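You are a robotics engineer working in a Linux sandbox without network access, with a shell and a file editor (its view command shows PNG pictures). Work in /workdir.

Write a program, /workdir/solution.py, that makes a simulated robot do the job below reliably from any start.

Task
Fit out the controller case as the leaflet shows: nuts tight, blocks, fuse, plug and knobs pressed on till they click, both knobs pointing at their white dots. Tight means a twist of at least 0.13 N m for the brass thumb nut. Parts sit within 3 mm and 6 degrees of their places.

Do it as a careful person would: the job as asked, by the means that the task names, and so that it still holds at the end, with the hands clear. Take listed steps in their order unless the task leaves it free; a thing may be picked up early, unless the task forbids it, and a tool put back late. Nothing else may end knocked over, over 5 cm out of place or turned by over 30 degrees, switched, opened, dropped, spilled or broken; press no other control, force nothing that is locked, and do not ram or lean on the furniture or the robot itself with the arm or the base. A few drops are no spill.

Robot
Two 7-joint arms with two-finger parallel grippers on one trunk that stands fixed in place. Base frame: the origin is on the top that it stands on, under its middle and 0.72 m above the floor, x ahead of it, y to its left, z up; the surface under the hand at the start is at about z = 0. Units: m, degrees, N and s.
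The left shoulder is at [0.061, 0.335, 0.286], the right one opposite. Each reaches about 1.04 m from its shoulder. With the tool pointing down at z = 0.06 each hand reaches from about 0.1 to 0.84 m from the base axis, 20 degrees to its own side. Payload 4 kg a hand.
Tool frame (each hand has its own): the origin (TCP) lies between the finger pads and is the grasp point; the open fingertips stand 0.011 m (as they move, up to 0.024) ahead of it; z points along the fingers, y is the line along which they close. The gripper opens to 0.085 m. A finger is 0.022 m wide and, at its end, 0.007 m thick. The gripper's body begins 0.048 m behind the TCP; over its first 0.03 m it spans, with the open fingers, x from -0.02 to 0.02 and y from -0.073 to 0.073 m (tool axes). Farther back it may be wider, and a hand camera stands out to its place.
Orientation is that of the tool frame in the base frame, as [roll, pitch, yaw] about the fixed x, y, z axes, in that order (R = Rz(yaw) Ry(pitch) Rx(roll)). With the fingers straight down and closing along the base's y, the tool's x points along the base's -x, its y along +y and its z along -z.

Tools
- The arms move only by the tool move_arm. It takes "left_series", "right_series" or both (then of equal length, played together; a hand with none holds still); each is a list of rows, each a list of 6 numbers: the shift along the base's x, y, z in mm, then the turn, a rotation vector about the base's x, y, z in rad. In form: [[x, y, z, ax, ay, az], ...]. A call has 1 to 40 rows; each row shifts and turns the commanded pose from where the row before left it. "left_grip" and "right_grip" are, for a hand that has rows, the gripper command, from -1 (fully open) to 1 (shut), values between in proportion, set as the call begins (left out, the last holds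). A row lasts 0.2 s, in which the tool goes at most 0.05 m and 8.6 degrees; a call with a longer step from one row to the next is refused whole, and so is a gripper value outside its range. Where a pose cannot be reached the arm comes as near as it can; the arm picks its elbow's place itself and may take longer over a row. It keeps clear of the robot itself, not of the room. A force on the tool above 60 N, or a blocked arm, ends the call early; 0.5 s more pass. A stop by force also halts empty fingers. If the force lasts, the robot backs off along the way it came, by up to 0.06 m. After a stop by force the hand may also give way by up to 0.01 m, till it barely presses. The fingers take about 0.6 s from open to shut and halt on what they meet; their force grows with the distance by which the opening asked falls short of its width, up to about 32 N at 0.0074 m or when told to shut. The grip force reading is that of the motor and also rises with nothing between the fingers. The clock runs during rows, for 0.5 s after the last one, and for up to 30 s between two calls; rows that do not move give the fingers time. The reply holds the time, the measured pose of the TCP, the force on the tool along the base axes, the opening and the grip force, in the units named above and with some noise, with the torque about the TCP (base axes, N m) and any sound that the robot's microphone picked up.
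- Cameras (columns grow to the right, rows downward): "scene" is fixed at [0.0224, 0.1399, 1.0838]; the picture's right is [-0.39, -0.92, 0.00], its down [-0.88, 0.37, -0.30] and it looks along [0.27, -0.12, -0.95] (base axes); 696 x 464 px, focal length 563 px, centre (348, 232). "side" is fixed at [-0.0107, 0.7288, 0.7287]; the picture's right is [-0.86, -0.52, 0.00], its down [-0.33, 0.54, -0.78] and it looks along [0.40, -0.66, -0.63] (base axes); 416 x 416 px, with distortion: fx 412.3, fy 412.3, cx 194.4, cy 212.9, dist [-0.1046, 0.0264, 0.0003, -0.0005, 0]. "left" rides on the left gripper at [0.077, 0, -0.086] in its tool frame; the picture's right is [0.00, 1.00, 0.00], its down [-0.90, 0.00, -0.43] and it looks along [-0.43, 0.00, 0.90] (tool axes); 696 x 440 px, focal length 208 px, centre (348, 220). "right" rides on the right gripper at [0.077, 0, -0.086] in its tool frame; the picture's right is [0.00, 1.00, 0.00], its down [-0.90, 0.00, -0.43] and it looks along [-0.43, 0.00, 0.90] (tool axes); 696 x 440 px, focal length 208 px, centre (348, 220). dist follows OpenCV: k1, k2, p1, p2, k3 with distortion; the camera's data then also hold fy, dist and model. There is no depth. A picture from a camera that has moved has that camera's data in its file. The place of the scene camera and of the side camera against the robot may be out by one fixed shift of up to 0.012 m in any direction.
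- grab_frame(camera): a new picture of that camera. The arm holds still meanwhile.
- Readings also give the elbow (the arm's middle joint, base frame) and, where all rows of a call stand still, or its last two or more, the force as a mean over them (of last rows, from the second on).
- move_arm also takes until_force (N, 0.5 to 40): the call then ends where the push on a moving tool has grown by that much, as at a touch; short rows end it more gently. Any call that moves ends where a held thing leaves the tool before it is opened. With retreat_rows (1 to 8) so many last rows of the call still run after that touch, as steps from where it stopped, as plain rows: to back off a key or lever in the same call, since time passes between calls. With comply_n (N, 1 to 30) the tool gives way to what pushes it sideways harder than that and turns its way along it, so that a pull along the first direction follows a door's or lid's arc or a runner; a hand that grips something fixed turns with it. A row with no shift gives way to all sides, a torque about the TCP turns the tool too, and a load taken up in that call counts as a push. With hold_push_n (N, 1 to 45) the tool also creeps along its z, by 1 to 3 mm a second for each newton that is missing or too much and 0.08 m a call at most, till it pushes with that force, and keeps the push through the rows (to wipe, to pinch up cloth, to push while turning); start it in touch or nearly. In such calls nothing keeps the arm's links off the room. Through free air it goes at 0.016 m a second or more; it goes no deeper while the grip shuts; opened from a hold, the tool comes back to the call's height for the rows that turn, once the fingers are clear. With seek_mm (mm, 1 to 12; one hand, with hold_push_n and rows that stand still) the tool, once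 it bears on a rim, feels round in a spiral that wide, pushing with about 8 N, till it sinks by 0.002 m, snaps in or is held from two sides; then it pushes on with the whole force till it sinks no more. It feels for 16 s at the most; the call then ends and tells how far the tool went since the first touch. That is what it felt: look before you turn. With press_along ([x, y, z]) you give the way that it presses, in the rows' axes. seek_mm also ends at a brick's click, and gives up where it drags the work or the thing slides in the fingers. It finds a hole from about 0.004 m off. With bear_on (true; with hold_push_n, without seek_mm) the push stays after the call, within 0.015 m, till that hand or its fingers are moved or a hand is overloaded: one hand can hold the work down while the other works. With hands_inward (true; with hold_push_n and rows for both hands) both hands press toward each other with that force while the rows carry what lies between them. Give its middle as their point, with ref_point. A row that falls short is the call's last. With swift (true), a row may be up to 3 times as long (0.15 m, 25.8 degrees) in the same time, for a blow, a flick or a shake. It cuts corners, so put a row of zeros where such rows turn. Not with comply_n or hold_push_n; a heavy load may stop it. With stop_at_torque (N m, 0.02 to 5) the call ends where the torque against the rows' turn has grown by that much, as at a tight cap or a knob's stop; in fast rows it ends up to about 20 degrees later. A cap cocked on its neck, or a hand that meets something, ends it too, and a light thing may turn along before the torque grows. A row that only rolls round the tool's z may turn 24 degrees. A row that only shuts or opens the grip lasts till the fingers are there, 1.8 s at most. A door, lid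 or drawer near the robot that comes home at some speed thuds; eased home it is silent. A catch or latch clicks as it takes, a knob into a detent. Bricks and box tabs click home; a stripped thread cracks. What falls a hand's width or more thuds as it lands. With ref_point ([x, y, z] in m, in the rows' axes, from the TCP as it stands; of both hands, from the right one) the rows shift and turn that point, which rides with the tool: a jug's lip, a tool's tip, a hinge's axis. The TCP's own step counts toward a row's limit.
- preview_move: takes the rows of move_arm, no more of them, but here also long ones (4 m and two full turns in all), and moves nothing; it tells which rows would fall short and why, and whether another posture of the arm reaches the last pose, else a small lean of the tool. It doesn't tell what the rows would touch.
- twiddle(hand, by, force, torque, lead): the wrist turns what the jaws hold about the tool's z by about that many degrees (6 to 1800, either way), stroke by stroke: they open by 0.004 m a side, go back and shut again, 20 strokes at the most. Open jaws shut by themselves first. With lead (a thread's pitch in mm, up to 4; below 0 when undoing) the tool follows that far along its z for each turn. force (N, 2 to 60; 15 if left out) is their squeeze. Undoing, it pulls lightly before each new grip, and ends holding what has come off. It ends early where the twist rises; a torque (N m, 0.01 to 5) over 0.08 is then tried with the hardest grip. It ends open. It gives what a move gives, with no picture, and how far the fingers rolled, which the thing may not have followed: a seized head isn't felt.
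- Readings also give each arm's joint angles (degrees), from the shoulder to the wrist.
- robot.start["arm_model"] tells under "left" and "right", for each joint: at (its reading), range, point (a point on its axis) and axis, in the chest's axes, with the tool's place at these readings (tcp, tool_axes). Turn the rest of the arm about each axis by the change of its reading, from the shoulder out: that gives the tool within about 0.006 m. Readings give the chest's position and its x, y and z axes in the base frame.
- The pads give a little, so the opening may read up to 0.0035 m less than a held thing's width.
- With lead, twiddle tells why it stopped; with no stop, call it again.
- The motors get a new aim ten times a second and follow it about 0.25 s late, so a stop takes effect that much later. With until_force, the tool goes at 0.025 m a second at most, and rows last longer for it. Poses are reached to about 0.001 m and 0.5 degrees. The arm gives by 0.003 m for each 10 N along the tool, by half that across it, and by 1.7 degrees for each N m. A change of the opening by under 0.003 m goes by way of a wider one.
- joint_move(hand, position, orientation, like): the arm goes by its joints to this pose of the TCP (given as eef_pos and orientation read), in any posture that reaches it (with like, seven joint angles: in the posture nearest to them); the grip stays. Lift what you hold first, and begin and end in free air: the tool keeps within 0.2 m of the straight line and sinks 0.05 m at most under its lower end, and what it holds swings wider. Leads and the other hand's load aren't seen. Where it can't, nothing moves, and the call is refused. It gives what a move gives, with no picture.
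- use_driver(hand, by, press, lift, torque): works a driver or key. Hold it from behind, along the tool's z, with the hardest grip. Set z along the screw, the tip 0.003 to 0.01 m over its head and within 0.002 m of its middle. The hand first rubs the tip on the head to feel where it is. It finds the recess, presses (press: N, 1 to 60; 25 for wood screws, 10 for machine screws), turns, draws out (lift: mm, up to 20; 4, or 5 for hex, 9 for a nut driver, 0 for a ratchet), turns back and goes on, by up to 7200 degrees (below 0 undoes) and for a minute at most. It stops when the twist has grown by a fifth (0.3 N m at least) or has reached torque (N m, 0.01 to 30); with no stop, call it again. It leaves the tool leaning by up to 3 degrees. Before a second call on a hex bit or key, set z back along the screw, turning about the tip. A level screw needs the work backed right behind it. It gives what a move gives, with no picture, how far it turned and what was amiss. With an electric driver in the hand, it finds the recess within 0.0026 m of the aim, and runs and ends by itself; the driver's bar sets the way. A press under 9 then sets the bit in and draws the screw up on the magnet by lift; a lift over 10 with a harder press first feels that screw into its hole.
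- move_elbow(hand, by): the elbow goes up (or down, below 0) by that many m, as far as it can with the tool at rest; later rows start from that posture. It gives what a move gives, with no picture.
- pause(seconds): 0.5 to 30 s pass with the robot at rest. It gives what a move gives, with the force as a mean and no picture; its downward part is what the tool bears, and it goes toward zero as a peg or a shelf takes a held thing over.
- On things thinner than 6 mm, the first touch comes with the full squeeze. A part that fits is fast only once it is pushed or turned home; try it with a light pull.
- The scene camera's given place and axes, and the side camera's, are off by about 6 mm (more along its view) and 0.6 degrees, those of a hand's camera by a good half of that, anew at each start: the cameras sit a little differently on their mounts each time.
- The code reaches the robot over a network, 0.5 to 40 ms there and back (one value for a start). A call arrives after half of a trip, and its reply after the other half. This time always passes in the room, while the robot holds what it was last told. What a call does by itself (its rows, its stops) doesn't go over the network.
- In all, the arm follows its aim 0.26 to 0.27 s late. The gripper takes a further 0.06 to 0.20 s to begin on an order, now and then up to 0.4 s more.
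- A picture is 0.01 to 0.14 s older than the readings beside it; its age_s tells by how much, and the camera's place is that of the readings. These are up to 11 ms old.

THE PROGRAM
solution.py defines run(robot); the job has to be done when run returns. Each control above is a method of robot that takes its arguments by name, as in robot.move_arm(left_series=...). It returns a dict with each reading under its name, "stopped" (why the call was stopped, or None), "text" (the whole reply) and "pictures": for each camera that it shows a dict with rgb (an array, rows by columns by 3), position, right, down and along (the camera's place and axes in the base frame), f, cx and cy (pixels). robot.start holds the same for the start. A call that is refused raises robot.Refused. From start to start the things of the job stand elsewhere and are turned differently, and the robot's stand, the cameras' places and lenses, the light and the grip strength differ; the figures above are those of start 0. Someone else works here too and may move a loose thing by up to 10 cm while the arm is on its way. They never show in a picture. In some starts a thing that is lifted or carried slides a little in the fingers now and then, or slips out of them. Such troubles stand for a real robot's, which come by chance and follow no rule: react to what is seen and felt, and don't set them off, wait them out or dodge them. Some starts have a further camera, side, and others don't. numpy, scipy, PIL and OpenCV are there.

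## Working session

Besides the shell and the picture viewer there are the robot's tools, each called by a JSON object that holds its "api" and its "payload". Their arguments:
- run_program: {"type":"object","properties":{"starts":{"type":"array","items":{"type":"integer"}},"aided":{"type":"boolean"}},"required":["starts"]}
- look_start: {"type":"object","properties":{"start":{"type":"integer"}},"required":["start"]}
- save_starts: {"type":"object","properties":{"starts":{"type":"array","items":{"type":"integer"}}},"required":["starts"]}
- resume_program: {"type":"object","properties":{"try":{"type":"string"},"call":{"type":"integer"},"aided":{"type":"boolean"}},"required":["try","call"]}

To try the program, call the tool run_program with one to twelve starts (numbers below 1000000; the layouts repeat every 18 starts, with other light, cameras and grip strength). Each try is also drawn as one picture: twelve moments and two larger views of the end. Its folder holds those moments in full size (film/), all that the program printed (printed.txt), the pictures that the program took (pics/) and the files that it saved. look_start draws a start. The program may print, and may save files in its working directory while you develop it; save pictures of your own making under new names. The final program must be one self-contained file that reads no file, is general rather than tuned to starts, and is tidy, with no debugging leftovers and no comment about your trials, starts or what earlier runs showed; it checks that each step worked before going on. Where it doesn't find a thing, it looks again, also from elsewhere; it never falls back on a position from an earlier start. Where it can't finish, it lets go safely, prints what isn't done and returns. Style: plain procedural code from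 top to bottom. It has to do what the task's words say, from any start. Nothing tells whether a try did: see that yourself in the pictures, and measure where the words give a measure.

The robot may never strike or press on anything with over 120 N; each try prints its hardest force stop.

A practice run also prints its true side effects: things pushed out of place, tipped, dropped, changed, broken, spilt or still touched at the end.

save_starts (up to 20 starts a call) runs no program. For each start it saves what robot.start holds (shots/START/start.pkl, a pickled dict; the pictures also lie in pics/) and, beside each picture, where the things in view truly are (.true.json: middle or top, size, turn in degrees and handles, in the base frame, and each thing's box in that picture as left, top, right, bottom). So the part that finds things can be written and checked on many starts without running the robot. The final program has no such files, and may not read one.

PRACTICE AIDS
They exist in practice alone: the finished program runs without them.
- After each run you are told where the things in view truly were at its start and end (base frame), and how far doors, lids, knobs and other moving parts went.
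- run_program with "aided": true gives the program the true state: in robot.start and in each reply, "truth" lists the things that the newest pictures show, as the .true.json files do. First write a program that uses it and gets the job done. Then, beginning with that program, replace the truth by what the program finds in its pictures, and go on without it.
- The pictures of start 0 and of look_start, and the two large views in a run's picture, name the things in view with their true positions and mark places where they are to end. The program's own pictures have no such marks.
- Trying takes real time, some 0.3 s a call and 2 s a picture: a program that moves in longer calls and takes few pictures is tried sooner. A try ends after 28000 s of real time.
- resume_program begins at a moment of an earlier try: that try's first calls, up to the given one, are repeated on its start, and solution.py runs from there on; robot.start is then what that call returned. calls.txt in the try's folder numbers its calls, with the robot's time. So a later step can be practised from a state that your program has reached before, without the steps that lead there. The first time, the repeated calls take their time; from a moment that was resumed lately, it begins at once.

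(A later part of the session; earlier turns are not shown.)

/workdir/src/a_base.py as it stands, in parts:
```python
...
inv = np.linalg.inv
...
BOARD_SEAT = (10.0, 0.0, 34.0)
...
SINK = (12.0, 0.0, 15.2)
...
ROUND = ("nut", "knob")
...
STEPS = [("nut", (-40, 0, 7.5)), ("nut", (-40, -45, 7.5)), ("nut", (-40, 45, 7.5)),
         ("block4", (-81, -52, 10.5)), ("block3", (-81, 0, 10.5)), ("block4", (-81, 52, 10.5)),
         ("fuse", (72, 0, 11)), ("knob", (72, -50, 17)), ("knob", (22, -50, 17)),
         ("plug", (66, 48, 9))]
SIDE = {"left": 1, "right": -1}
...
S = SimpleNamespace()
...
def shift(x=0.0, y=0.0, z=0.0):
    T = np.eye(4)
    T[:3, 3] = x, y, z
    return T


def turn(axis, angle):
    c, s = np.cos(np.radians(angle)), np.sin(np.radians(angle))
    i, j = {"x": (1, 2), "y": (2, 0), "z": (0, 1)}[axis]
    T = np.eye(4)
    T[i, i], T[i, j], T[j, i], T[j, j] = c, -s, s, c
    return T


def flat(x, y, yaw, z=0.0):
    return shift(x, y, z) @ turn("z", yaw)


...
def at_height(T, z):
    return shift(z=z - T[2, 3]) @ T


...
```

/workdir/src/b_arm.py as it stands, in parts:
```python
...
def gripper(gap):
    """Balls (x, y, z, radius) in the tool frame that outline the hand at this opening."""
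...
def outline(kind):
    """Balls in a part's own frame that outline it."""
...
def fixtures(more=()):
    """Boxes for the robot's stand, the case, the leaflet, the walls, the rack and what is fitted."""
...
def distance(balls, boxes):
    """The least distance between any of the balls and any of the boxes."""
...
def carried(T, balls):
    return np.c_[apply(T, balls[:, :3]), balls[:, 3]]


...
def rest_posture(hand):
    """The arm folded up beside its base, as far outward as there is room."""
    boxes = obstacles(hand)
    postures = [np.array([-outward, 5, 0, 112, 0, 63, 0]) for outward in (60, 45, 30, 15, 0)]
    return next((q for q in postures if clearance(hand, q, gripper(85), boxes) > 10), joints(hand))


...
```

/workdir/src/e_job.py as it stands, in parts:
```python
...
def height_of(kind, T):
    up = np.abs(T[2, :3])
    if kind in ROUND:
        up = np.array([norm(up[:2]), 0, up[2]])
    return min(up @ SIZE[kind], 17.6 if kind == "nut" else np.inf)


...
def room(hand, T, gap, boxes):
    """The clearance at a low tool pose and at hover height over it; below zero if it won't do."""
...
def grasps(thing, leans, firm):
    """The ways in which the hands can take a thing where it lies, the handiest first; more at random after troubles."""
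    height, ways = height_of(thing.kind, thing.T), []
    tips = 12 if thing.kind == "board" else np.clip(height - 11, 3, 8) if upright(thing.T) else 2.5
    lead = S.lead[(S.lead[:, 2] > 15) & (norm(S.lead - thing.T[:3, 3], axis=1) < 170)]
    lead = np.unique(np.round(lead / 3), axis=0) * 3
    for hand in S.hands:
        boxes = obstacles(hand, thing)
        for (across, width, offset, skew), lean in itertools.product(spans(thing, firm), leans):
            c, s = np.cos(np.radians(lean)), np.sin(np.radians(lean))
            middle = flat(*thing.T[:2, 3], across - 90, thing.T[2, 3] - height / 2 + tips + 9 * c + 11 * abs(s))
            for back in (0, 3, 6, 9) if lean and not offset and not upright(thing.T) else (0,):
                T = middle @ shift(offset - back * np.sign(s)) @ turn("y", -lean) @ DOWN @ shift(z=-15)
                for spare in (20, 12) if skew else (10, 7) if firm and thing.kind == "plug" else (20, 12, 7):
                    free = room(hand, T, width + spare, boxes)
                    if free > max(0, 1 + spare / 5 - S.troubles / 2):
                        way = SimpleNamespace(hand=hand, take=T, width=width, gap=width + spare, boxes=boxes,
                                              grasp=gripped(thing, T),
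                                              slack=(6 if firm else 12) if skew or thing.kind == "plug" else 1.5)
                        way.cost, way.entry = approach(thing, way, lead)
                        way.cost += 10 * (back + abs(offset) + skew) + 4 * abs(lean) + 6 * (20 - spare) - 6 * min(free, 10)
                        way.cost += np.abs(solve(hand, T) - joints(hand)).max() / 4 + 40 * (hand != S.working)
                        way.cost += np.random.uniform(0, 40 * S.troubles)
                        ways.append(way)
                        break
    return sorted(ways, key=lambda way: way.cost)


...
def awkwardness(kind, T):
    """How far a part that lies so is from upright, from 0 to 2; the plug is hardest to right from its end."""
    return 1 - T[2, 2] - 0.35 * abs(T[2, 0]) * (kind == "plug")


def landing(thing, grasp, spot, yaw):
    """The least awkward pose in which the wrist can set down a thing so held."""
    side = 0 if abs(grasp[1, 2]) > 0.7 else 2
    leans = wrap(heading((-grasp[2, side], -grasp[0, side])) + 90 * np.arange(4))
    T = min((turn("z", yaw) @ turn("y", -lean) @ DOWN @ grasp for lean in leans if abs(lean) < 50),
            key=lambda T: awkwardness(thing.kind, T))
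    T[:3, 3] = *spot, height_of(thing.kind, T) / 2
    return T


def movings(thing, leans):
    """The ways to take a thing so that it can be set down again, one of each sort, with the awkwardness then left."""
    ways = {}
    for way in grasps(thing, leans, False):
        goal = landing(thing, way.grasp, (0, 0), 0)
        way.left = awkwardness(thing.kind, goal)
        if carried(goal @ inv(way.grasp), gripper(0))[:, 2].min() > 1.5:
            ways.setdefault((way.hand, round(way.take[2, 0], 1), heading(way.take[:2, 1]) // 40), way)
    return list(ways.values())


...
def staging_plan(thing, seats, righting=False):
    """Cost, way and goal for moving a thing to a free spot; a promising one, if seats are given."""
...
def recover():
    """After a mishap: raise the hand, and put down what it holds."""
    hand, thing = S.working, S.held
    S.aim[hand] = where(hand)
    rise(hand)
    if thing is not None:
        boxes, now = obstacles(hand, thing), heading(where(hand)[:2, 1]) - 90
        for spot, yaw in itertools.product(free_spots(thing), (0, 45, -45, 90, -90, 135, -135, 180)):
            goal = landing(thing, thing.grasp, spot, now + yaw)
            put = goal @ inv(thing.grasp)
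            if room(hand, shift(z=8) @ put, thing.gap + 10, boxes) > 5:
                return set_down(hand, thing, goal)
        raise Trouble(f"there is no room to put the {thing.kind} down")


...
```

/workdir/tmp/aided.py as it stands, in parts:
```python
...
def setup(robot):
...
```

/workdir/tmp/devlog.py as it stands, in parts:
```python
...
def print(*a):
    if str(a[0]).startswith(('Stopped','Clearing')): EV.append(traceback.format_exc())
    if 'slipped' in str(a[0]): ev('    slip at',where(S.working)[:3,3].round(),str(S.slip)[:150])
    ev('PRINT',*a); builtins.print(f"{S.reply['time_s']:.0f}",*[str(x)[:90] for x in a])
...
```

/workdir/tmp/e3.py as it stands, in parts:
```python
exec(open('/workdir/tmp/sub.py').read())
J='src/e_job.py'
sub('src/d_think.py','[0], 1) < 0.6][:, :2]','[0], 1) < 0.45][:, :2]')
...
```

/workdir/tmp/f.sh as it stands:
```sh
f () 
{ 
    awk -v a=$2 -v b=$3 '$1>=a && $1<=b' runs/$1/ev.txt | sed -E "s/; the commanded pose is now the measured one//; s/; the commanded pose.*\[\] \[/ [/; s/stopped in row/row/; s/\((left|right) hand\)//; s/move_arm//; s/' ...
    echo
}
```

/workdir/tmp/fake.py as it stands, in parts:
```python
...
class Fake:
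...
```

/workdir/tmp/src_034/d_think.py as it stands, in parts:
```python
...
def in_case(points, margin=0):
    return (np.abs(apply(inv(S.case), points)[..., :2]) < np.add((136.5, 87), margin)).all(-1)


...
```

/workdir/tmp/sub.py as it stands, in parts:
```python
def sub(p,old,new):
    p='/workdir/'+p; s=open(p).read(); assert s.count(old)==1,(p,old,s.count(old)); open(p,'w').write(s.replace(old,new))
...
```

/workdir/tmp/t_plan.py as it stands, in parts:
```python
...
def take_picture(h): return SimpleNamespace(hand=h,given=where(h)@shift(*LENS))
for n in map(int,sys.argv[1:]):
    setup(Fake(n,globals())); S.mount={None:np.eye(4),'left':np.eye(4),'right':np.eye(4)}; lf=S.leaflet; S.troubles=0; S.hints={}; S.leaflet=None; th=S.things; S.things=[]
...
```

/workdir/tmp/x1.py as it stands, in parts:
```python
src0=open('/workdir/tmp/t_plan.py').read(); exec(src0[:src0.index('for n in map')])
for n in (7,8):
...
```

```bash
cd /workdir && export OMP_NUM_THREADS=1 OPENBLAS_NUM_THREADS=1 && python - <<'E'
exec(open('/workdir/tmp/sub.py').read())
sub('src/e_job.py','''    """The least awkward pose in which the wrist can set down a thing so held."""''','''    """The least awkward pose in which the wrist can release a thing so held, with the fingers just off the bench."""''')
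sub('src/e_job.py','''    T[:3, 3] = *spot, height_of(thing.kind, T) / 2
    return T
''','''    T[:3, 3] = *spot, 0
    return at_height(T, max(height_of(thing.kind, T) / 2, 2 - carried(T @ inv(grasp), gripper(0))[:, 2].min()))
''')
sub('src/e_job.py','''        way.left = awkwardness(thing.kind, goal)
        if carried(goal @ inv(way.grasp), gripper(0))[:, 2].min() > 1.5:
''','''        way.left = awkwardness(thing.kind, goal)
        if goal[2, 3] - height_of(thing.kind, goal) / 2 < 4.5:
''')
sub('src/e_job.py','10 * (back + abs(offset) + skew)','10 * (2 * back + abs(offset) + skew)')
sub('src/e_job.py','room(hand, shift(z=8) @ put, thing.gap + 10, boxes)','room(hand, put, thing.gap + 10, boxes)')
E
cat > tmp/t_drop.py <<'E'
src0=open('/workdir/tmp/t_plan.py').read(); exec(src0[:src0.index('for n in map')])
rng=np.random.default_rng(int(sys.argv[1])); res=[]
for n in map(int,sys.argv[2:]):
    setup(Fake(n,globals())); S.mount={None:np.eye(4),'left':np.eye(4),'right':np.eye(4)}; S.hints={}; S.lead=np.zeros((0,3))
    board=S.case@shift(*BOARD_SEAT); S.working=S.hands[0]; S.rest={h:rest_posture(h) for h in SIDE}; S.clutter=np.zeros((1,2)); out=[]; t0=time.time()
    for j,(kind,place) in enumerate(STEPS):
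        S.fitted=[SimpleNamespace(kind=k,T=board@shift(*p)) for k,p in [('board',SINK)]+STEPS[:j]]; S.things=[]
        while True:
            R=[np.eye(4),turn('x',180),turn('y',90),turn('y',90),turn('x',90)][rng.integers(5 if kind not in ROUND else 4)]
            if kind=='nut' and rng.random()<.5: R=np.eye(4)
            p=np.array(place[:2])+rng.normal(0,30,2); T=board@flat(*p,rng.uniform(0,360),height_of(kind,R)/2)@R
            o=carried(shift(z=1.5)@T,np.vstack([outline(kind),outline(kind)*.5]))
            if (np.abs(p)<(98,74)).all() and distance(o,fixtures())>0: break
        t=SimpleNamespace(kind=kind,T=T,quality=1); S.things=[t]; s=None
        for S.troubles in (1,3,6):
            t1=time.time(); c,w,g=staging_plan(t,[])
            if w: s=f"{S.troubles}"; break
        out.append(f"{kind[:2]}{s or 'NONE'+str(p.round().astype(int).tolist())+'t%d'%np.degrees(np.arccos(T[2,2]))}")
    print(n,' '.join(out),round(time.time()-t0),flush=True)
E
(python tmp/t_drop.py 1 0 1 8 15 2 > tmp/p1.txt 2>&1 & python tmp/t_drop.py 2 3 9 10 17 4 > tmp/p2.txt 2>&1; wait); cat tmp/p1.txt tmp/p2.txt
```

```text
0 nu3 nu1 nu3 bl1 bl3 bl3 fu3 kn3 kn3 pl6 62
1 nu3 nu1 nu1 bl1 bl3 bl6 fu3 kn3 kn3 pl3 23
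8 nu3 nu1 nu3 bl3 bl3 bl3 fu1 kn3 kn1 pl3 55
15 nu1 nu1 nu1 bl6 bl3 bl3 fu3 kn3 kn1 pl3 43
2 nu3 nu3 nu1 bl3 bl3 bl1 fu3 kn3 kn3 pl3 55
3 nu1 nu3 nu1 bl3 bl3 bl3 fu3 kn1 kn1 pl3 54
9 nu1 nu1 nu1 bl3 blNONE[-53, -25]t180 bl3 fu3 kn3 kn1 pl6 43
10 nu1 nu1 nu1 bl1 bl1 bl3 fu3 kn3 kn3 pl3 47
17 nu3 nu1 nu3 bl3 bl3 bl6 fu3 kn1 kn1 pl3 40
4 nu1 nu3 nu1 bl3 bl3 bl3 fu3 kn6 kn3 pl6 68
```

```bash
cd /workdir && export OMP_NUM_THREADS=1 OPENBLAS_NUM_THREADS=1 && python - <<'E'
exec(open('/workdir/tmp/sub.py').read())
sub('src/e_job.py','''    lead = S.lead[(S.lead[:, 2] > 15) & (norm''','''    tips = max(tips, 4.2 * in_case(thing.T[:3, 3]))
    lead = S.lead[(S.lead[:, 2] > 15) & (norm''')
E
(python tmp/t_drop.py 1 0 1 8 > tmp/p1.txt 2>&1 & python tmp/t_drop.py 2 3 9 10 > tmp/p2.txt 2>&1; wait); cat tmp/p1.txt tmp/p2.txt; (python tmp/t_plug.py 1 0 1 4 > tmp/p1.txt 2>&1 & python tmp/t_plan.py 1 7 9 10 15 17 > tmp/p2.txt 2>&1; wait); cat tmp/p1.txt tmp/p2.txt; sh tmp/build.sh dev; rm -rf tmp/src_036; cp -r src tmp/src_036
```

```text
0 nu1 nu1 nu3 bl1 bl1 bl1 fu1 kn1 kn1 pl6 40
1 nu1 nu1 nu1 bl1 bl1 bl6 fu1 kn1 kn1 pl1 16
8 nu1 nu1 nu3 bl1 bl1 bl1 fu1 kn1 kn1 pl1 36
3 nu1 nu1 nu1 bl1 bl1 bl3 fu1 kn1 kn1 pl1 37
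9 nu1 nu1 nu1 bl1 bl6 bl3 fu1 kn1 kn1 pl1 31
10 nu1 nu1 nu1 bl1 bl1 bl1 fu1 kn1 kn1 pl1 32
0 0:r0/0  U:r0/0  B:[l45 a-0.0 d1]r0/0  B:[r0 a0.7 d10][l45 a0.0 d0]r0/0  C:[l45 a-0.0 d4]r0/0  D:[r45 a-0.0 d38]r0/0  D:[r45 a0.7 d8][l45 a0.0 d0]r0/0  E:[r45 a0.7 d93][l45 a-0.0 d105]r0/0 21
1 0:r0/0  U:r0/0  B:[r0 a0.6 d1][r45 a-0.0 d0]r0/0  B:[r45 a-0.0 d40]r0/0  C:[r0 a0.7 d7][r45 a-0.0 d0]r0/0  D:[r45 a-0.0 d1]r0/0  D:[r45 a-0.0 d4]r0/0  E:[r45 a0.7 d46][r45 a-0.0 d0]r0/0 13
4 0:[l0 a-0.0 d22]r0/0  U:r0/0  B:[r0 a0.6 d7][r45 a-0.0 d0]r0/0  B:[r45 a-0.0 d35]r0/0  C:[r45 a0.0 d7]r0/0  D:[l45 a-0.0 d6]r0/0  D:[r45 a0.7 d73][l45 a0.0 d0]r0/0  E:[l45 a0.7 d42][r45 a-0.0 d0]r0/0 28
1 [6] [11111] PARK r0 b35 r245 aside52 1 | bo:r15/15 nu:r0/0 nu:r0/0 [r30 596,-265,1.0] nu:r0/0 bl:r0/0g12 bl:r0/0 bl:r0/0 [r45 865,-562,1.0] fu!2:r30/30 [r0 611,-251,1.0] kn:r15/15 [r45 611,-251,1.0] kn:r0/0 pl:r0/0g10 15
7 [6, 6] [11111] PARK r0 b45 r219 aside38 0 | bo:r15/15 nu:r0/0 nu:r0/0 [r15 374,191,1.0] nu:r0/0 bl:r30/30g12 bl:r0/0 bl:r0/0g7 fu:r0/0 kn:l0/0 kn:l15/15 [l45 399,242,1.0] pl:r0/0g10 20
9 [4, 6] [11111] PARK r15 b30 r196 aside58 1 | bo:r0/0 nu:r0/0 nu:r0/0 nu:r0/0 bl:r0/0 bl:r15/15 bl:l15/15 [r45 314,-469,1.0] fu:r0/0 kn:r0/0 kn:r0/0 [r15 449,-152,1.0] pl:r15/15g10 14
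10 [6, 6] [11111] PARK r0 b95 r201 aside57 1 | bo:r15/15 nu:r0/0 nu:r0/0 [r45 244,191,1.0] nu:r0/0 bl:r0/0 bl:r0/0 bl:r0/0 fu:l15/15 kn:l0/0 kn:l0/0 pl:r30/30g10 14
15 [6, 6] [11111] PARK r0 b75 r264 aside6 1 | bo:r15/15 nu:r0/0 nu:r0/0 nu:r0/0 [r15 384,-59,1.0] bl:l0/0 bl:l0/0 bl:r0/0 fu:r0/0 kn:r0/0 kn:r0/0 pl:r0/0g10 14
17 [6, 6] [11111] PARK r0 b75 r210 aside58 1 | bo:r0/0 nu:r0/0 nu:r0/0 nu:r0/0 bl:l0/0 bl:l0/0 bl:r0/0 fu:r15/15 kn:r0/0g7 kn:r0/0 [r0 453,-77,1.0] pl:r0/0g10 12
```

{"api": "run_program", "payload": {"starts": [53,49,51,43,46,37,36,39], "aided": true}}

```text
start 53: the program ran to its end; ended at 299 s after 231 calls; force stops 0; side effects: none; picture: runs/036_start53/film.png
truly, at the start (base frame, m): circuit board middle [0.195, -0.571, 0.018], turned -130.0 degrees; brass thumb nut middle [0.222, 0.069, 0.008], turned 41.0 degrees; brass thumb nut middle [0.341, 0.089, 0.008], turned 29.0 degrees; brass thumb nut middle [0.489, 0.029, 0.008], turned -14.0 degrees; four-way terminal block middle [0.165, -0.097, 0.011], turned -88.0 degrees; three-way terminal block middle [0.408, 0.004, 0.011], turned -77.0 degrees; four-way terminal block middle [0.338, 0.018, 0.011], turned -114.0 degrees; pointer knob middle [0.475, -0.107, 0.01], turned 74.0 degrees; pointer knob middle [0.43, -0.056, 0.01], turned 146.0 degrees; cube fuse middle [0.249, -0.397, 0.011], turned -121.0 degrees; switch plug middle [0.439, -0.095, 0.009], turned -84.0 degrees; controller leaflet middle [0.61, -0.243, 0.133], turned -90.0 degrees; orange switch lead middle [0.309, -0.128, 0.03]
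truly, at the end (base frame, m): circuit board middle [0.195, -0.571, 0.018], turned -130.0 degrees; brass thumb nut middle [0.222, 0.069, 0.008], turned 41.0 degrees; brass thumb nut middle [0.341, 0.089, 0.008], turned 29.0 degrees; brass thumb nut middle [0.489, 0.029, 0.008], turned -14.0 degrees; four-way terminal block middle [0.165, -0.097, 0.011], turned -88.0 degrees; three-way terminal block middle [0.408, 0.004, 0.011], turned -77.0 degrees; four-way terminal block middle [0.338, 0.018, 0.011], turned -114.0 degrees; pointer knob middle [0.475, -0.107, 0.01], turned 74.0 degrees; pointer knob middle [0.43, -0.056, 0.01], turned 146.0 degrees; cube fuse middle [0.249, -0.397, 0.011], turned -121.0 degrees; switch plug middle [0.439, -0.095, 0.009], turned -84.0 degrees; folded orange t-shirt middle [0.348, 0.298, 0.029], turned -89.0 degrees; folded orange t-shirt middle [0.356, 0.301, 0.009], turned -91.0 degrees
96 board: no hand can take the board where it lies
108 board: no hand can take the board where it lies
118 board: no hand can take the board where it lies
130 board: no hand can take the board where it lies
141 board: no hand can take the board where it lies
151 board: no hand can take the board where it lies
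163 board: no hand can take the board where it lies
174 board: no hand can take the board where it lies
186 board: no hand can take the board where it lies
196 board: no hand can take the board where it lies
207 board: no hand can take the board where it lies
216 board: no hand can take the board where it lies
227 board: no hand can take the board where it lies
236 board: no hand can take the board where it lies
247 board: no hand can take the board where it lies
256 board: no hand can take the board where it lies
265 board: no hand can take the board where it lies
275 board: no hand can take the board where it lies
286 board: no hand can take the board where it lies
296 board: no hand can take the board where it lies
296 Stopped because the board couldn't be fitted. Not fitted: board, nut, nut, nut, block4, bl
wall 351 MB 336

start 49: the program ran to its end; ended at 1262 s after 796 calls; force stops 0; side effects: none; picture: runs/036_start49/film.png
truly, at the start (base frame, m): circuit board middle [0.383, -0.286, 0.018], turned 16.0 degrees; brass thumb nut middle [0.221, 0.25, 0.008], turned 106.0 degrees; brass thumb nut middle [0.318, 0.194, 0.008], turned 116.0 degrees; brass thumb nut middle [0.49, 0.277, 0.008], turned -81.0 degrees; four-way terminal block middle [0.339, 0.13, 0.011], turned 103.0 degrees; three-way terminal block middle [0.228, 0.211, 0.011], turned -17.0 degrees; four-way terminal block middle [0.43, 0.257, 0.011], turned -59.0 degrees; pointer knob middle [0.502, 0.235, 0.01], turned -112.0 degrees; pointer knob middle [0.388, 0.222, 0.01], turned 160.0 degrees; cube fuse middle [0.075, -0.192, 0.011], turned 23.0 degrees; switch plug middle [0.495, 0.178, 0.009], turned -172.0 degrees; controller leaflet middle [0.679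, 0.01, 0.133], turned -90.0 degrees; orange switch lead middle [0.381, 0.136, 0.044]; folded orange t-shirt middle [0.398, 0.548, 0.029], turned -89.0 degrees; folded orange t-shirt middle [0.405, 0.551, 0.009], turned -91.0 degrees
truly, at the end (base frame, m): circuit board middle [0.405, 0.011, 0.049], turned -90.0 degrees; brass thumb nut middle [0.365, 0.055, 0.041], turned 114.0 degrees; brass thumb nut middle [0.365, -0.035, 0.041], turned 60.0 degrees; brass thumb nut middle [0.365, 0.01, 0.041], turned -152.0 degrees; four-way terminal block middle [0.324, 0.062, 0.044], turned 90.0 degrees; three-way terminal block middle [0.324, 0.01, 0.044], turned -90.0 degrees; four-way terminal block middle [0.324, -0.042, 0.044], turned -90.0 degrees; pointer knob middle [0.427, -0.039, 0.051], turned -89.0 degrees; pointer knob middle [0.477, -0.039, 0.051], turned -92.0 degrees; cube fuse middle [0.477, 0.011, 0.046], turned 90.0 degrees; switch plug middle [0.471, 0.059, 0.043], turned -91.0 degrees; folded orange t-shirt middle [0.398, 0.548, 0.029], turned -89.0 degrees; folded orange t-shirt middle [0.405, 0.551, 0.009], turned -91.0 degrees
170 nut: the nut isn't where it was
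1098 plug: the plug didn't click home
1161 plug: the plug didn't click home
1198 plug: the fingers didn't close on the plug alone
1257 The case is fitted out.
wall 1948 MB 347

start 51: the program ran to its end; ended at 1242 s after 823 calls; force stops 0; side effects: none; picture: runs/036_start51/film.png
truly, at the start (base frame, m): circuit board middle [0.108, -0.574, 0.018], turned 167.0 degrees; brass thumb nut middle [0.147, -0.05, 0.008], turned 66.0 degrees; brass thumb nut middle [0.366, 0.025, 0.008], turned 104.0 degrees; brass thumb nut middle [0.392, -0.02, 0.008], turned 65.0 degrees; four-way terminal block middle [0.218, -0.033, 0.011], turned -1.0 degrees; three-way terminal block middle [0.312, -0.023, 0.011], turned -89.0 degrees; four-way terminal block middle [0.237, -0.126, 0.011], turned -173.0 degrees; pointer knob middle [0.371, -0.11, 0.01], turned -177.0 degrees; pointer knob middle [0.465, 0.088, 0.01], turned -60.0 degrees; cube fuse middle [0.335, -0.548, 0.011], turned 42.0 degrees; switch plug middle [0.443, -0.063, 0.009], turned -18.0 degrees; controller leaflet middle [0.619, -0.231, 0.133], turned -91.0 degrees; orange switch lead middle [0.324, -0.123, 0.038]
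truly, at the end (base frame, m): circuit board middle [0.356, -0.24, 0.049], turned -90.0 degrees; brass thumb nut middle [0.315, -0.195, 0.041], turned 59.0 degrees; brass thumb nut middle [0.315, -0.285, 0.041], turned 41.0 degrees; brass thumb nut middle [0.315, -0.24, 0.041], turned 41.0 degrees; four-way terminal block middle [0.274, -0.292, 0.044], turned -90.0 degrees; three-way terminal block middle [0.275, -0.24, 0.044], turned -90.0 degrees; four-way terminal block middle [0.275, -0.188, 0.044], turned 90.0 degrees; pointer knob middle [0.377, -0.29, 0.051], turned -92.0 degrees; pointer knob middle [0.427, -0.29, 0.051], turned -92.0 degrees; cube fuse middle [0.428, -0.24, 0.044], turned 90.0 degrees; switch plug middle [0.422, -0.192, 0.042], turned -90.0 degrees; folded orange t-shirt middle [0.348, 0.298, 0.029], turned -89.0 degrees; folded orange t-shirt middle [0.356, 0.301, 0.009], turned -91.0 degrees
truly, parts that move: second ball valve lever turns from 90 (shut) to 0 (open) degrees: -0 at the start, -0 to -0 on the way, -0 at the end; ball valve lever turns from 90 (shut) to 0 (open) degrees: -0 at the start, -0 to -0 on the way, -0 at the end
559 nut: the fingers didn't close on the nut alone
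1103 knob: no free way for the right arm
1135 knob: no free way for the right arm
1236 The case is fitted out.
wall 1961 MB 344

start 43: the program ran to its end; ended at 1200 s after 723 calls; force stops 0; side effects: none; picture: runs/036_start43/film.png
truly, at the start (base frame, m): circuit board middle [0.226, -0.376, 0.018], turned -11.0 degrees; brass thumb nut middle [0.311, 0.347, 0.008], turned -123.0 degrees; brass thumb nut middle [0.35, 0.303, 0.008], turned 74.0 degrees; brass thumb nut middle [0.344, 0.189, 0.008], turned -148.0 degrees; four-way terminal block middle [0.249, 0.152, 0.011], turned 8.0 degrees; three-way terminal block middle [0.268, 0.232, 0.011], turned -46.0 degrees; four-way terminal block middle [0.429, 0.138, 0.011], turned 139.0 degrees; pointer knob middle [0.547, 0.226, 0.01], turned 26.0 degrees; pointer knob middle [0.608, 0.247, 0.01], turned -159.0 degrees; cube fuse middle [0.44, -0.251, 0.011], turned 132.0 degrees; switch plug middle [0.456, 0.183, 0.007], turned 9.0 degrees; orange switch lead middle [0.354, 0.149, 0.042]; folded orange t-shirt middle [0.399, 0.548, 0.029], turned -89.0 degrees; controller leaflet middle [0.677, -0.008, 0.133], turned -88.0 degrees; folded orange t-shirt middle [0.406, 0.551, 0.009], turned -91.0 degrees
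truly, at the end (base frame, m): circuit board middle [0.405, 0.01, 0.049], turned -90.0 degrees; brass thumb nut middle [0.365, 0.055, 0.041], turned 178.0 degrees; brass thumb nut middle [0.365, 0.01, 0.041], turned 79.0 degrees; brass thumb nut middle [0.365, -0.035, 0.041], turned 174.0 degrees; four-way terminal block middle [0.324, -0.041, 0.044], turned -90.0 degrees; three-way terminal block middle [0.324, 0.011, 0.044], turned -90.0 degrees; four-way terminal block middle [0.325, 0.063, 0.044], turned 90.0 degrees; pointer knob middle [0.477, -0.04, 0.051], turned -89.0 degrees; pointer knob middle [0.427, -0.04, 0.051], turned -91.0 degrees; cube fuse middle [0.478, 0.01, 0.045], turned 91.0 degrees; switch plug middle [0.471, 0.058, 0.044], turned -88.0 degrees; folded orange t-shirt middle [0.399, 0.548, 0.029], turned -89.0 degrees; folded orange t-shirt middle [0.406, 0.551, 0.009], turned -91.0 degrees
175 nut: the fingers didn't close on the nut alone
1194 The case is fitted out.
wall 1837 MB 349

start 46: the program ran to its end; ended at 1188 s after 733 calls; force stops 0; side effects: none; picture: runs/036_start46/film.png
truly, at the start (base frame, m): circuit board middle [0.337, -0.292, 0.018], turned 55.0 degrees; brass thumb nut middle [0.118, 0.279, 0.008], turned 115.0 degrees; brass thumb nut middle [0.338, 0.197, 0.008], turned 112.0 degrees; brass thumb nut middle [0.243, 0.308, 0.008], turned -161.0 degrees; four-way terminal block middle [0.146, 0.131, 0.011], turned -135.0 degrees; three-way terminal block middle [0.287, 0.137, 0.011], turned -81.0 degrees; four-way terminal block middle [0.376, 0.21, 0.011], turned -96.0 degrees; pointer knob middle [0.452, 0.272, 0.01], turned -121.0 degrees; pointer knob middle [0.366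, 0.329, 0.01], turned 42.0 degrees; cube fuse middle [0.028, -0.203, 0.011], turned -138.0 degrees; switch plug middle [0.43, 0.152, 0.009], turned -115.0 degrees; controller leaflet middle [0.592, -0.025, 0.133], turned -92.0 degrees; folded orange t-shirt middle [0.348, 0.548, 0.029], turned -89.0 degrees; folded orange t-shirt middle [0.355, 0.551, 0.009], turned -91.0 degrees; orange switch lead middle [0.304, 0.137, 0.034]
truly, at the end (base frame, m): circuit board middle [0.355, 0.011, 0.049], turned -90.0 degrees; brass thumb nut middle [0.315, 0.01, 0.041], turned -124.0 degrees; brass thumb nut middle [0.315, -0.035, 0.041], turned 72.0 degrees; brass thumb nut middle [0.315, 0.055, 0.041], turned 176.0 degrees; four-way terminal block middle [0.274, 0.063, 0.044], turned 90.0 degrees; three-way terminal block middle [0.274, 0.011, 0.044], turned -90.0 degrees; four-way terminal block middle [0.274, -0.041, 0.044], turned -90.0 degrees; pointer knob middle [0.377, -0.04, 0.051], turned -88.0 degrees; pointer knob middle [0.427, -0.04, 0.051], turned -89.0 degrees; cube fuse middle [0.427, 0.011, 0.045], turned -91.0 degrees; switch plug middle [0.421, 0.058, 0.042], turned -89.0 degrees; folded orange t-shirt middle [0.348, 0.548, 0.029], turned -89.0 degrees; folded orange t-shirt middle [0.355, 0.551, 0.009], turned -91.0 degrees
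truly, parts that move: second ball valve lever turns from 90 (shut) to 0 (open) degrees: -0 at the start, -0 to -0 on the way, -0 at the end; ball valve lever turns from 90 (shut) to 0 (open) degrees: -0 at the start, -0 to -0 on the way, -0 at the end
1182 The case is fitted out.
wall 1831 MB 331

start 37: the program ran to its end; ended at 1288 s after 820 calls; force stops 0; side effects: none; picture: runs/036_start37/film.png
truly, at the start (base frame, m): circuit board middle [0.689, -0.728, 0.018], turned -62.0 degrees; brass thumb nut middle [0.518, -0.362, 0.008], turned 97.0 degrees; brass thumb nut middle [0.565, -0.203, 0.008], turned 137.0 degrees; brass thumb nut middle [0.576, -0.134, 0.008], turned -148.0 degrees; four-way terminal block middle [0.477, -0.402, 0.011], turned -63.0 degrees; three-way terminal block middle [0.464, -0.313, 0.011], turned -94.0 degrees; four-way terminal block middle [0.658, -0.276, 0.011], turned -60.0 degrees; pointer knob middle [0.711, -0.222, 0.01], turned -172.0 degrees; pointer knob middle [0.58, -0.06, 0.01], turned -47.0 degrees; cube fuse middle [0.941, -0.615, 0.011], turned -125.0 degrees; switch plug middle [0.663, -0.211, 0.009], turned -17.0 degrees; folded orange t-shirt middle [0.319, -0.038, 0.029], turned -44.0 degrees; folded orange t-shirt middle [0.321, -0.031, 0.009], turned -46.0 degrees; orange switch lead middle [0.607, -0.344, 0.045]
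truly, at the end (base frame, m): circuit board middle [0.704, -0.414, 0.049], turned -45.0 degrees; brass thumb nut middle [0.643, -0.41, 0.041], turned 58.0 degrees; brass thumb nut middle [0.707, -0.474, 0.041], turned 105.0 degrees; brass thumb nut middle [0.675, -0.442, 0.041], turned 153.0 degrees; four-way terminal block middle [0.684, -0.508, 0.044], turned -45.0 degrees; three-way terminal block middle [0.647, -0.471, 0.044], turned -45.0 degrees; four-way terminal block middle [0.61, -0.434, 0.044], turned -45.0 degrees; pointer knob middle [0.711, -0.222, 0.01], turned -172.0 degrees; pointer knob middle [0.58, -0.06, 0.01], turned -47.0 degrees; cube fuse middle [0.754, -0.364, 0.052], turned -44.0 degrees; switch plug middle [0.595, -0.205, 0.011], turned 3.0 degrees; orange switch lead middle [0.583, -0.345, 0.035]; folded orange t-shirt middle [0.319, -0.038, 0.029], turned -44.0 degrees; folded orange t-shirt middle [0.321, -0.031, 0.009], turned -46.0 degrees
truly, parts that move: second ball valve lever turns from 90 (shut) to 0 (open) degrees: -0 at the start, -0 to -0 on the way, -0 at the end
848 block4: the block4 has shifted in the fingers
980 fuse: the fuse slipped out of the fingers
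1016 fuse: the fuse slipped out of the fingers
1284 Stopped because no fuse is to be seen. Not fitted: fuse, knob, knob, plug.
wall 1884 MB 309

start 36: the program ran to its end; ended at 1238 s after 771 calls; force stops 0; side effects: none; picture: runs/036_start36/film.png
truly, at the start (base frame, m): circuit board middle [0.431, -0.301, 0.018], turned -85.0 degrees; brass thumb nut middle [0.282, 0.323, 0.008], turned -88.0 degrees; brass thumb nut middle [0.379, 0.336, 0.008], turned 110.0 degrees; brass thumb nut middle [0.326, 0.183, 0.008], turned 108.0 degrees; four-way terminal block middle [0.216, 0.226, 0.011], turned -41.0 degrees; three-way terminal block middle [0.381, 0.137, 0.011], turned -152.0 degrees; four-way terminal block middle [0.265, 0.173, 0.011], turned -29.0 degrees; pointer knob middle [0.431, 0.144, 0.01], turned -65.0 degrees; pointer knob middle [0.433, 0.318, 0.01], turned -153.0 degrees; cube fuse middle [0.064, -0.058, 0.011], turned 6.0 degrees; switch plug middle [0.393, 0.214, 0.009], turned 40.0 degrees; orange switch lead middle [0.335, 0.132, 0.03]; folded orange t-shirt middle [0.398, 0.548, 0.029], turned -89.0 degrees; controller leaflet middle [0.679, 0.01, 0.133], turned -90.0 degrees; folded orange t-shirt middle [0.405, 0.551, 0.009], turned -91.0 degrees
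truly, at the end (base frame, m): circuit board middle [0.405, 0.011, 0.049], turned -90.0 degrees; brass thumb nut middle [0.365, -0.035, 0.041], turned -89.0 degrees; brass thumb nut middle [0.365, 0.01, 0.041], turned 46.0 degrees; brass thumb nut middle [0.365, 0.055, 0.041], turned 66.0 degrees; four-way terminal block middle [0.216, 0.226, 0.011], turned -41.0 degrees; three-way terminal block middle [0.381, 0.137, 0.011], turned -152.0 degrees; four-way terminal block middle [0.324, -0.041, 0.044], turned -90.0 degrees; pointer knob middle [0.431, 0.144, 0.01], turned -65.0 degrees; pointer knob middle [0.433, 0.318, 0.01], turned -153.0 degrees; cube fuse middle [0.064, -0.058, 0.011], turned 6.0 degrees; switch plug middle [0.393, 0.214, 0.009], turned 40.0 degrees; folded orange t-shirt middle [0.398, 0.548, 0.029], turned -89.0 degrees; folded orange t-shirt middle [0.405, 0.551, 0.009], turned -91.0 degrees
324 nut: the nut slipped out of the fingers
764 block3: the fingers met something beside the block3
788 block3: the fingers met something beside the block3
811 block3: the fingers met something beside the block3
834 block3: the fingers met something beside the block3
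859 block3: the fingers met something beside the block3
880 block3: the fingers met something beside the block3
900 block3: the fingers met something beside the block3
921 block3: the fingers met something beside the block3
960 block3: the fingers met something beside the block3
980 block3: the fingers met something beside the block3
1000 block3: the fingers met something beside the block3
1028 block3: the fingers met something beside the block3
1056 block3: the fingers met something beside the block3
1086 block3: the fingers met something beside the block3
1110 block3: the fingers met something beside the block3
1133 block3: the fingers met something beside the block3
1154 block3: the fingers met something beside the block3
1182 block3: the fingers met something beside the block3
1202 block3: the fingers met something beside the block3
1232 block3: the fingers met something beside the block3
1232 Stopped because the block3 couldn't be fitted. Not fitted: block3, block4, fuse, knob, kno
wall 1725 MB 354

start 39: the program ran to its end; ended at 1097 s after 698 calls; force stops 0; side effects: none; picture: runs/036_start39/film.png
truly, at the start (base frame, m): circuit board middle [0.384, -0.3, 0.018], turned -174.0 degrees; brass thumb nut middle [0.227, 0.247, 0.008], turned 52.0 degrees; brass thumb nut middle [0.328, 0.297, 0.008], turned -7.0 degrees; brass thumb nut middle [0.441, 0.236, 0.008], turned 128.0 degrees; four-way terminal block middle [0.179, 0.174, 0.011], turned -51.0 degrees; three-way terminal block middle [0.349, 0.232, 0.011], turned -2.0 degrees; four-way terminal block middle [0.387, 0.284, 0.011], turned 80.0 degrees; pointer knob middle [0.432, 0.292, 0.01], turned 144.0 degrees; pointer knob middle [0.556, 0.297, 0.01], turned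 -29.0 degrees; cube fuse middle [0.205, -0.359, 0.011], turned 128.0 degrees; switch plug middle [0.393, 0.214, 0.009], turned 74.0 degrees; folded orange t-shirt middle [0.399, 0.548, 0.029], turned -89.0 degrees; folded orange t-shirt middle [0.406, 0.551, 0.009], turned -91.0 degrees; orange switch lead middle [0.35, 0.134, 0.03]; controller leaflet middle [0.656, -0.051, 0.133], turned -86.0 degrees
truly, at the end (base frame, m): circuit board middle [0.405, 0.01, 0.049], turned -90.0 degrees; brass thumb nut middle [0.365, 0.055, 0.041], turned 61.0 degrees; brass thumb nut middle [0.365, -0.035, 0.041], turned -32.0 degrees; brass thumb nut middle [0.365, 0.01, 0.041], turned 107.0 degrees; four-way terminal block middle [0.324, 0.063, 0.044], turned -90.0 degrees; three-way terminal block middle [0.324, 0.011, 0.044], turned -90.0 degrees; four-way terminal block middle [0.324, -0.041, 0.044], turned 90.0 degrees; pointer knob middle [0.477, -0.04, 0.051], turned -88.0 degrees; pointer knob middle [0.427, -0.04, 0.051], turned -90.0 degrees; cube fuse middle [0.477, 0.01, 0.044], turned -91.0 degrees; switch plug middle [0.471, 0.058, 0.042], turned -89.0 degrees; folded orange t-shirt middle [0.399, 0.548, 0.029], turned -89.0 degrees; folded orange t-shirt middle [0.406, 0.551, 0.009], turned -91.0 degrees
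757 block3: the block3 slipped out of the fingers
1092 The case is fitted out.
wall 1760 MB 347
```

```bash
cd /workdir && source tmp/f.sh && f 036_start53 0 110; f 036_start36 735 840 | cut -c1-150; f 036_start36 900 1000 | grep -E "pick|until" | cut -c1-150;  f 036_start37 965 1080 | cut -c1-150
```

```text
65 case [345.19, -239.78] 179.83 [left, right]
81 survey 9 leaflet None
81 == fit board
96 inspect board [188.0, -564.0, 18.0] #17+3 -> board[204, -579, 18] y-40 t0 q1.66 (err [-0.1, 0.0, 0.2] -0 tilt 0) | others: []
96 plan inf
96 staging board None
96 staging board None
96 PRINT board: no hand can take the board where it lies
108 inspect board [204.0, -579.0, 18.0] #20+3 -> board[204, -579, 18] y-40 t0 q1.80 (err [0.1, -0.2, 0.2] -0 tilt 0) | others: []
108 plan inf
108 staging board None
108 staging board None
108 PRINT board: no hand can take the board where it lies

742 height_seen #64 0.71 block4[325, -41, 45] y-180 t0 q1.48 (err [0.5, -0.2, 0.9] 0 tilt 0) off [0.2, 0.3, 0.8]
742 == fit block3
751 inspect block3 [381.0, 137.0, 10.0] #65+3 -> block3[380, 137, 10] y117 t0 q1.40 (err [-0.6, 0.3, -0.5] -1 tilt 0) | others: []
751 plan inf
751 staging block3 (149, right, 0, [475.0, 190.0, 10.0], 1.0, -243)
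751 pick block3 right lean 0 cost 149 w29 g36 across 27 [8.0, 0.0, 21.5] e [0.0, 0.0, 0.0]
762 confirm #68 right lean 0 block3[381, 137, 10] y118 t0 q1.42 (err [-0.4, 0.2, -0.5] -0 tilt 0) moved [0.2, -0.1, 0.0] 
764 {until_force: 5} -> row 4 : the force on the tool changed [] [384.7, 130.2, 55.5] F [0.1, -0.1, 1.3] gap 36.1
764 PRINT block3: the fingers met something beside the block3
774 inspect block3 [381.0, 137.0, 10.0] #69+3 -> block3[381, 137, 10] y118 t0 q1.35 (err [-0.2, 0.4, -0.5] -0 tilt 0) | others: [knob[390, 211, 10] y3
774 plan inf
774 staging block3 (133, right, 0, [475.0, 190.0, 10.0], 1.0, -242)
774 pick block3 right lean 0 cost 133 w29 g41 across 28 [8.0, 0.0, 21.5] e [0.0, 0.0, 0.0]
786 confirm #72 right lean 0 block3[381, 138, 10] y117 t0 q1.35 (err [-0.2, 0.5, -0.5] -1 tilt 0) moved [0.0, 0.1, 0.0] 
788 {until_force: 5} -> row 5 : the force on the tool changed [] [384.6, 131.1, 54.5] F [-0.6, -0.3, 0.5] gap 40.9
788 PRINT block3: the fingers met something beside the block3
798 inspect block3 [381.0, 138.0, 10.0] #73+3 -> block3[381, 137, 10] y-63 t0 q1.40 (err [-0.4, 0.3, -0.5] -1 tilt 0) | others: [knob[389, 210, 10] y1
798 plan inf
798 staging block3 (114, right, 0, [475.0, 190.0, 10.0], 1.0, -63)
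798 pick block3 right lean 0 cost 114 w29 g41 across 27 [8.0, 0.0, 21.5] e [0.0, 0.0, 0.0]
809 confirm #76 right lean 0 block3[381, 137, 10] y-62 t0 q1.36 (err [-0.4, 0.1, -0.5] -0 tilt 0) moved [-0.0, -0.3, 0.0] 
811 {until_force: 5} -> row 5 : the force on the tool changed [] [384.9, 130.0, 54.6] F [-0.6, -0.3, -0.4] gap 40.9
811 PRINT block3: the fingers met something beside the block3
820 inspect block3 [381.0, 137.0, 10.0] #77+3 -> block3[381, 137, 10] y117 t0 q1.42 (err [-0.5, 0.3, -0.5] -1 tilt 0) | others: []
820 plan inf
820 staging block3 (121, right, 0, [475.0, 190.0, 10.0], 1.0, -243)
820 pick block3 right lean 0 cost 121 w29 g41 across 27 [8.0, 0.0, 21.5] e [0.0, 0.0, 0.0]
831 confirm #80 right lean 0 block3[381, 137, 10] y118 t0 q1.38 (err [-0.4, 0.5, -0.5] -0 tilt 0) moved [0.1, 0.1, 0.0] 
834 {until_force: 5} -> row 4 : the force on the tool changed [] [384.3, 130.0, 54.6] F [-1.2, 0.1, 0.1] gap 40.9
834 PRINT block3: the fingers met something beside the block3

900 {until_force: 5} -> row 4 : the force on the tool changed [] [380.3, 137.9, 56.4] F [-0.7, 0.7, 2.4] gap 22.1
909 pick block3 right lean 0 cost 159 w15 g22 across -63 [-0.0, 0.0, 21.5] e [0.0, 0.0, 0.0]
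921 {until_force: 5} -> row 4 : the force on the tool changed [] [380.2, 137.4, 56.2] F [-0.4, -0.2, 0.8] gap 22.1
930 pick block3 left lean 0 cost 185 w15 g22 across 118 [-0.0, 0.0, 21.5] e [0.0, 0.0, 0.0]
960 {until_force: 5} -> row 4 : the force on the tool changed [] [381.1, 137.0, 56.3] F [-0.4, -0.4, 0.2] gap 21.4
970 pick block3 left lean 0 cost 150 w15 g22 across 118 [0.0, 0.0, 21.5] e [0.0, 0.0, 0.0]
980 {until_force: 5} -> row 4 : the force on the tool changed [] [381.5, 137.1, 56.4] F [-1.0, 0.2, 1.6] gap 21.4
990 pick block3 left lean 0 cost 185 w15 g22 across 118 [0.0, 0.0, 21.5] e [0.0, 0.0, 0.0]
1000 {until_force: 5} -> row 4 : the force on the tool changed [] [381.2, 137.6, 56.1] F [0.3, -0.3, -0.3] gap 21.4
973 confirm #83 right lean 30 fuse[879, -519, 11] y12 t0 q1.62 (err [-0.6, -0.3, 0.0] 1 tilt 0) moved [-0.4, -0.1, 0.0] 
978 shut 15.9 [872.3, -520.3, 34.4]
980 slip at [872.0, -520.0, 54.0] (, slide, <genexpr>, pick)
980 PRINT fuse: the fuse slipped out of the fingers
993 inspect fuse [879.0, -519.0, 10.0] #84+3 -> fuse[880, -519, 11] y12 t0 q1.39 (err [0.4, 0.5, 0.0] -0 tilt 0) | others: []
993 pick fuse right lean 30 cost 104 w16 g36 across -78 [-5.1, 0.0, 23.9] e [0.0, 0.0, 0.0]
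1003 confirm #87 right lean 30 fuse[879, -519, 11] y14 t0 q1.61 (err [-0.7, 0.2, 0.0] 2 tilt 0) moved [-1.1, -0.2, 0.0] 
1008 shut 16.0 [872.4, -520.3, 34.0]
1016 slip at [750.0, -368.0, 95.0] (joint_move, swing, step_to, bring)
1016 PRINT fuse: the fuse slipped out of the fingers
1026 inspect fuse [755.0, -363.0, 10.0] #88+3 -> None | others: []
1026 inspect fuse [1032.0, -235.0, 9.0] #91+0 -> None | others: []
1026 inspect fuse [948.0, -145.0, 9.0] #91+0 -> None | others: []
1051 survey 7 leaflet [831.0, -285.0]
1063 inspect fuse [420.0, -124.0, 9.0] #98+3 -> None | others: []
1073 inspect fuse [300.0, -241.0, 9.0] #101+3 -> None | others: []
```

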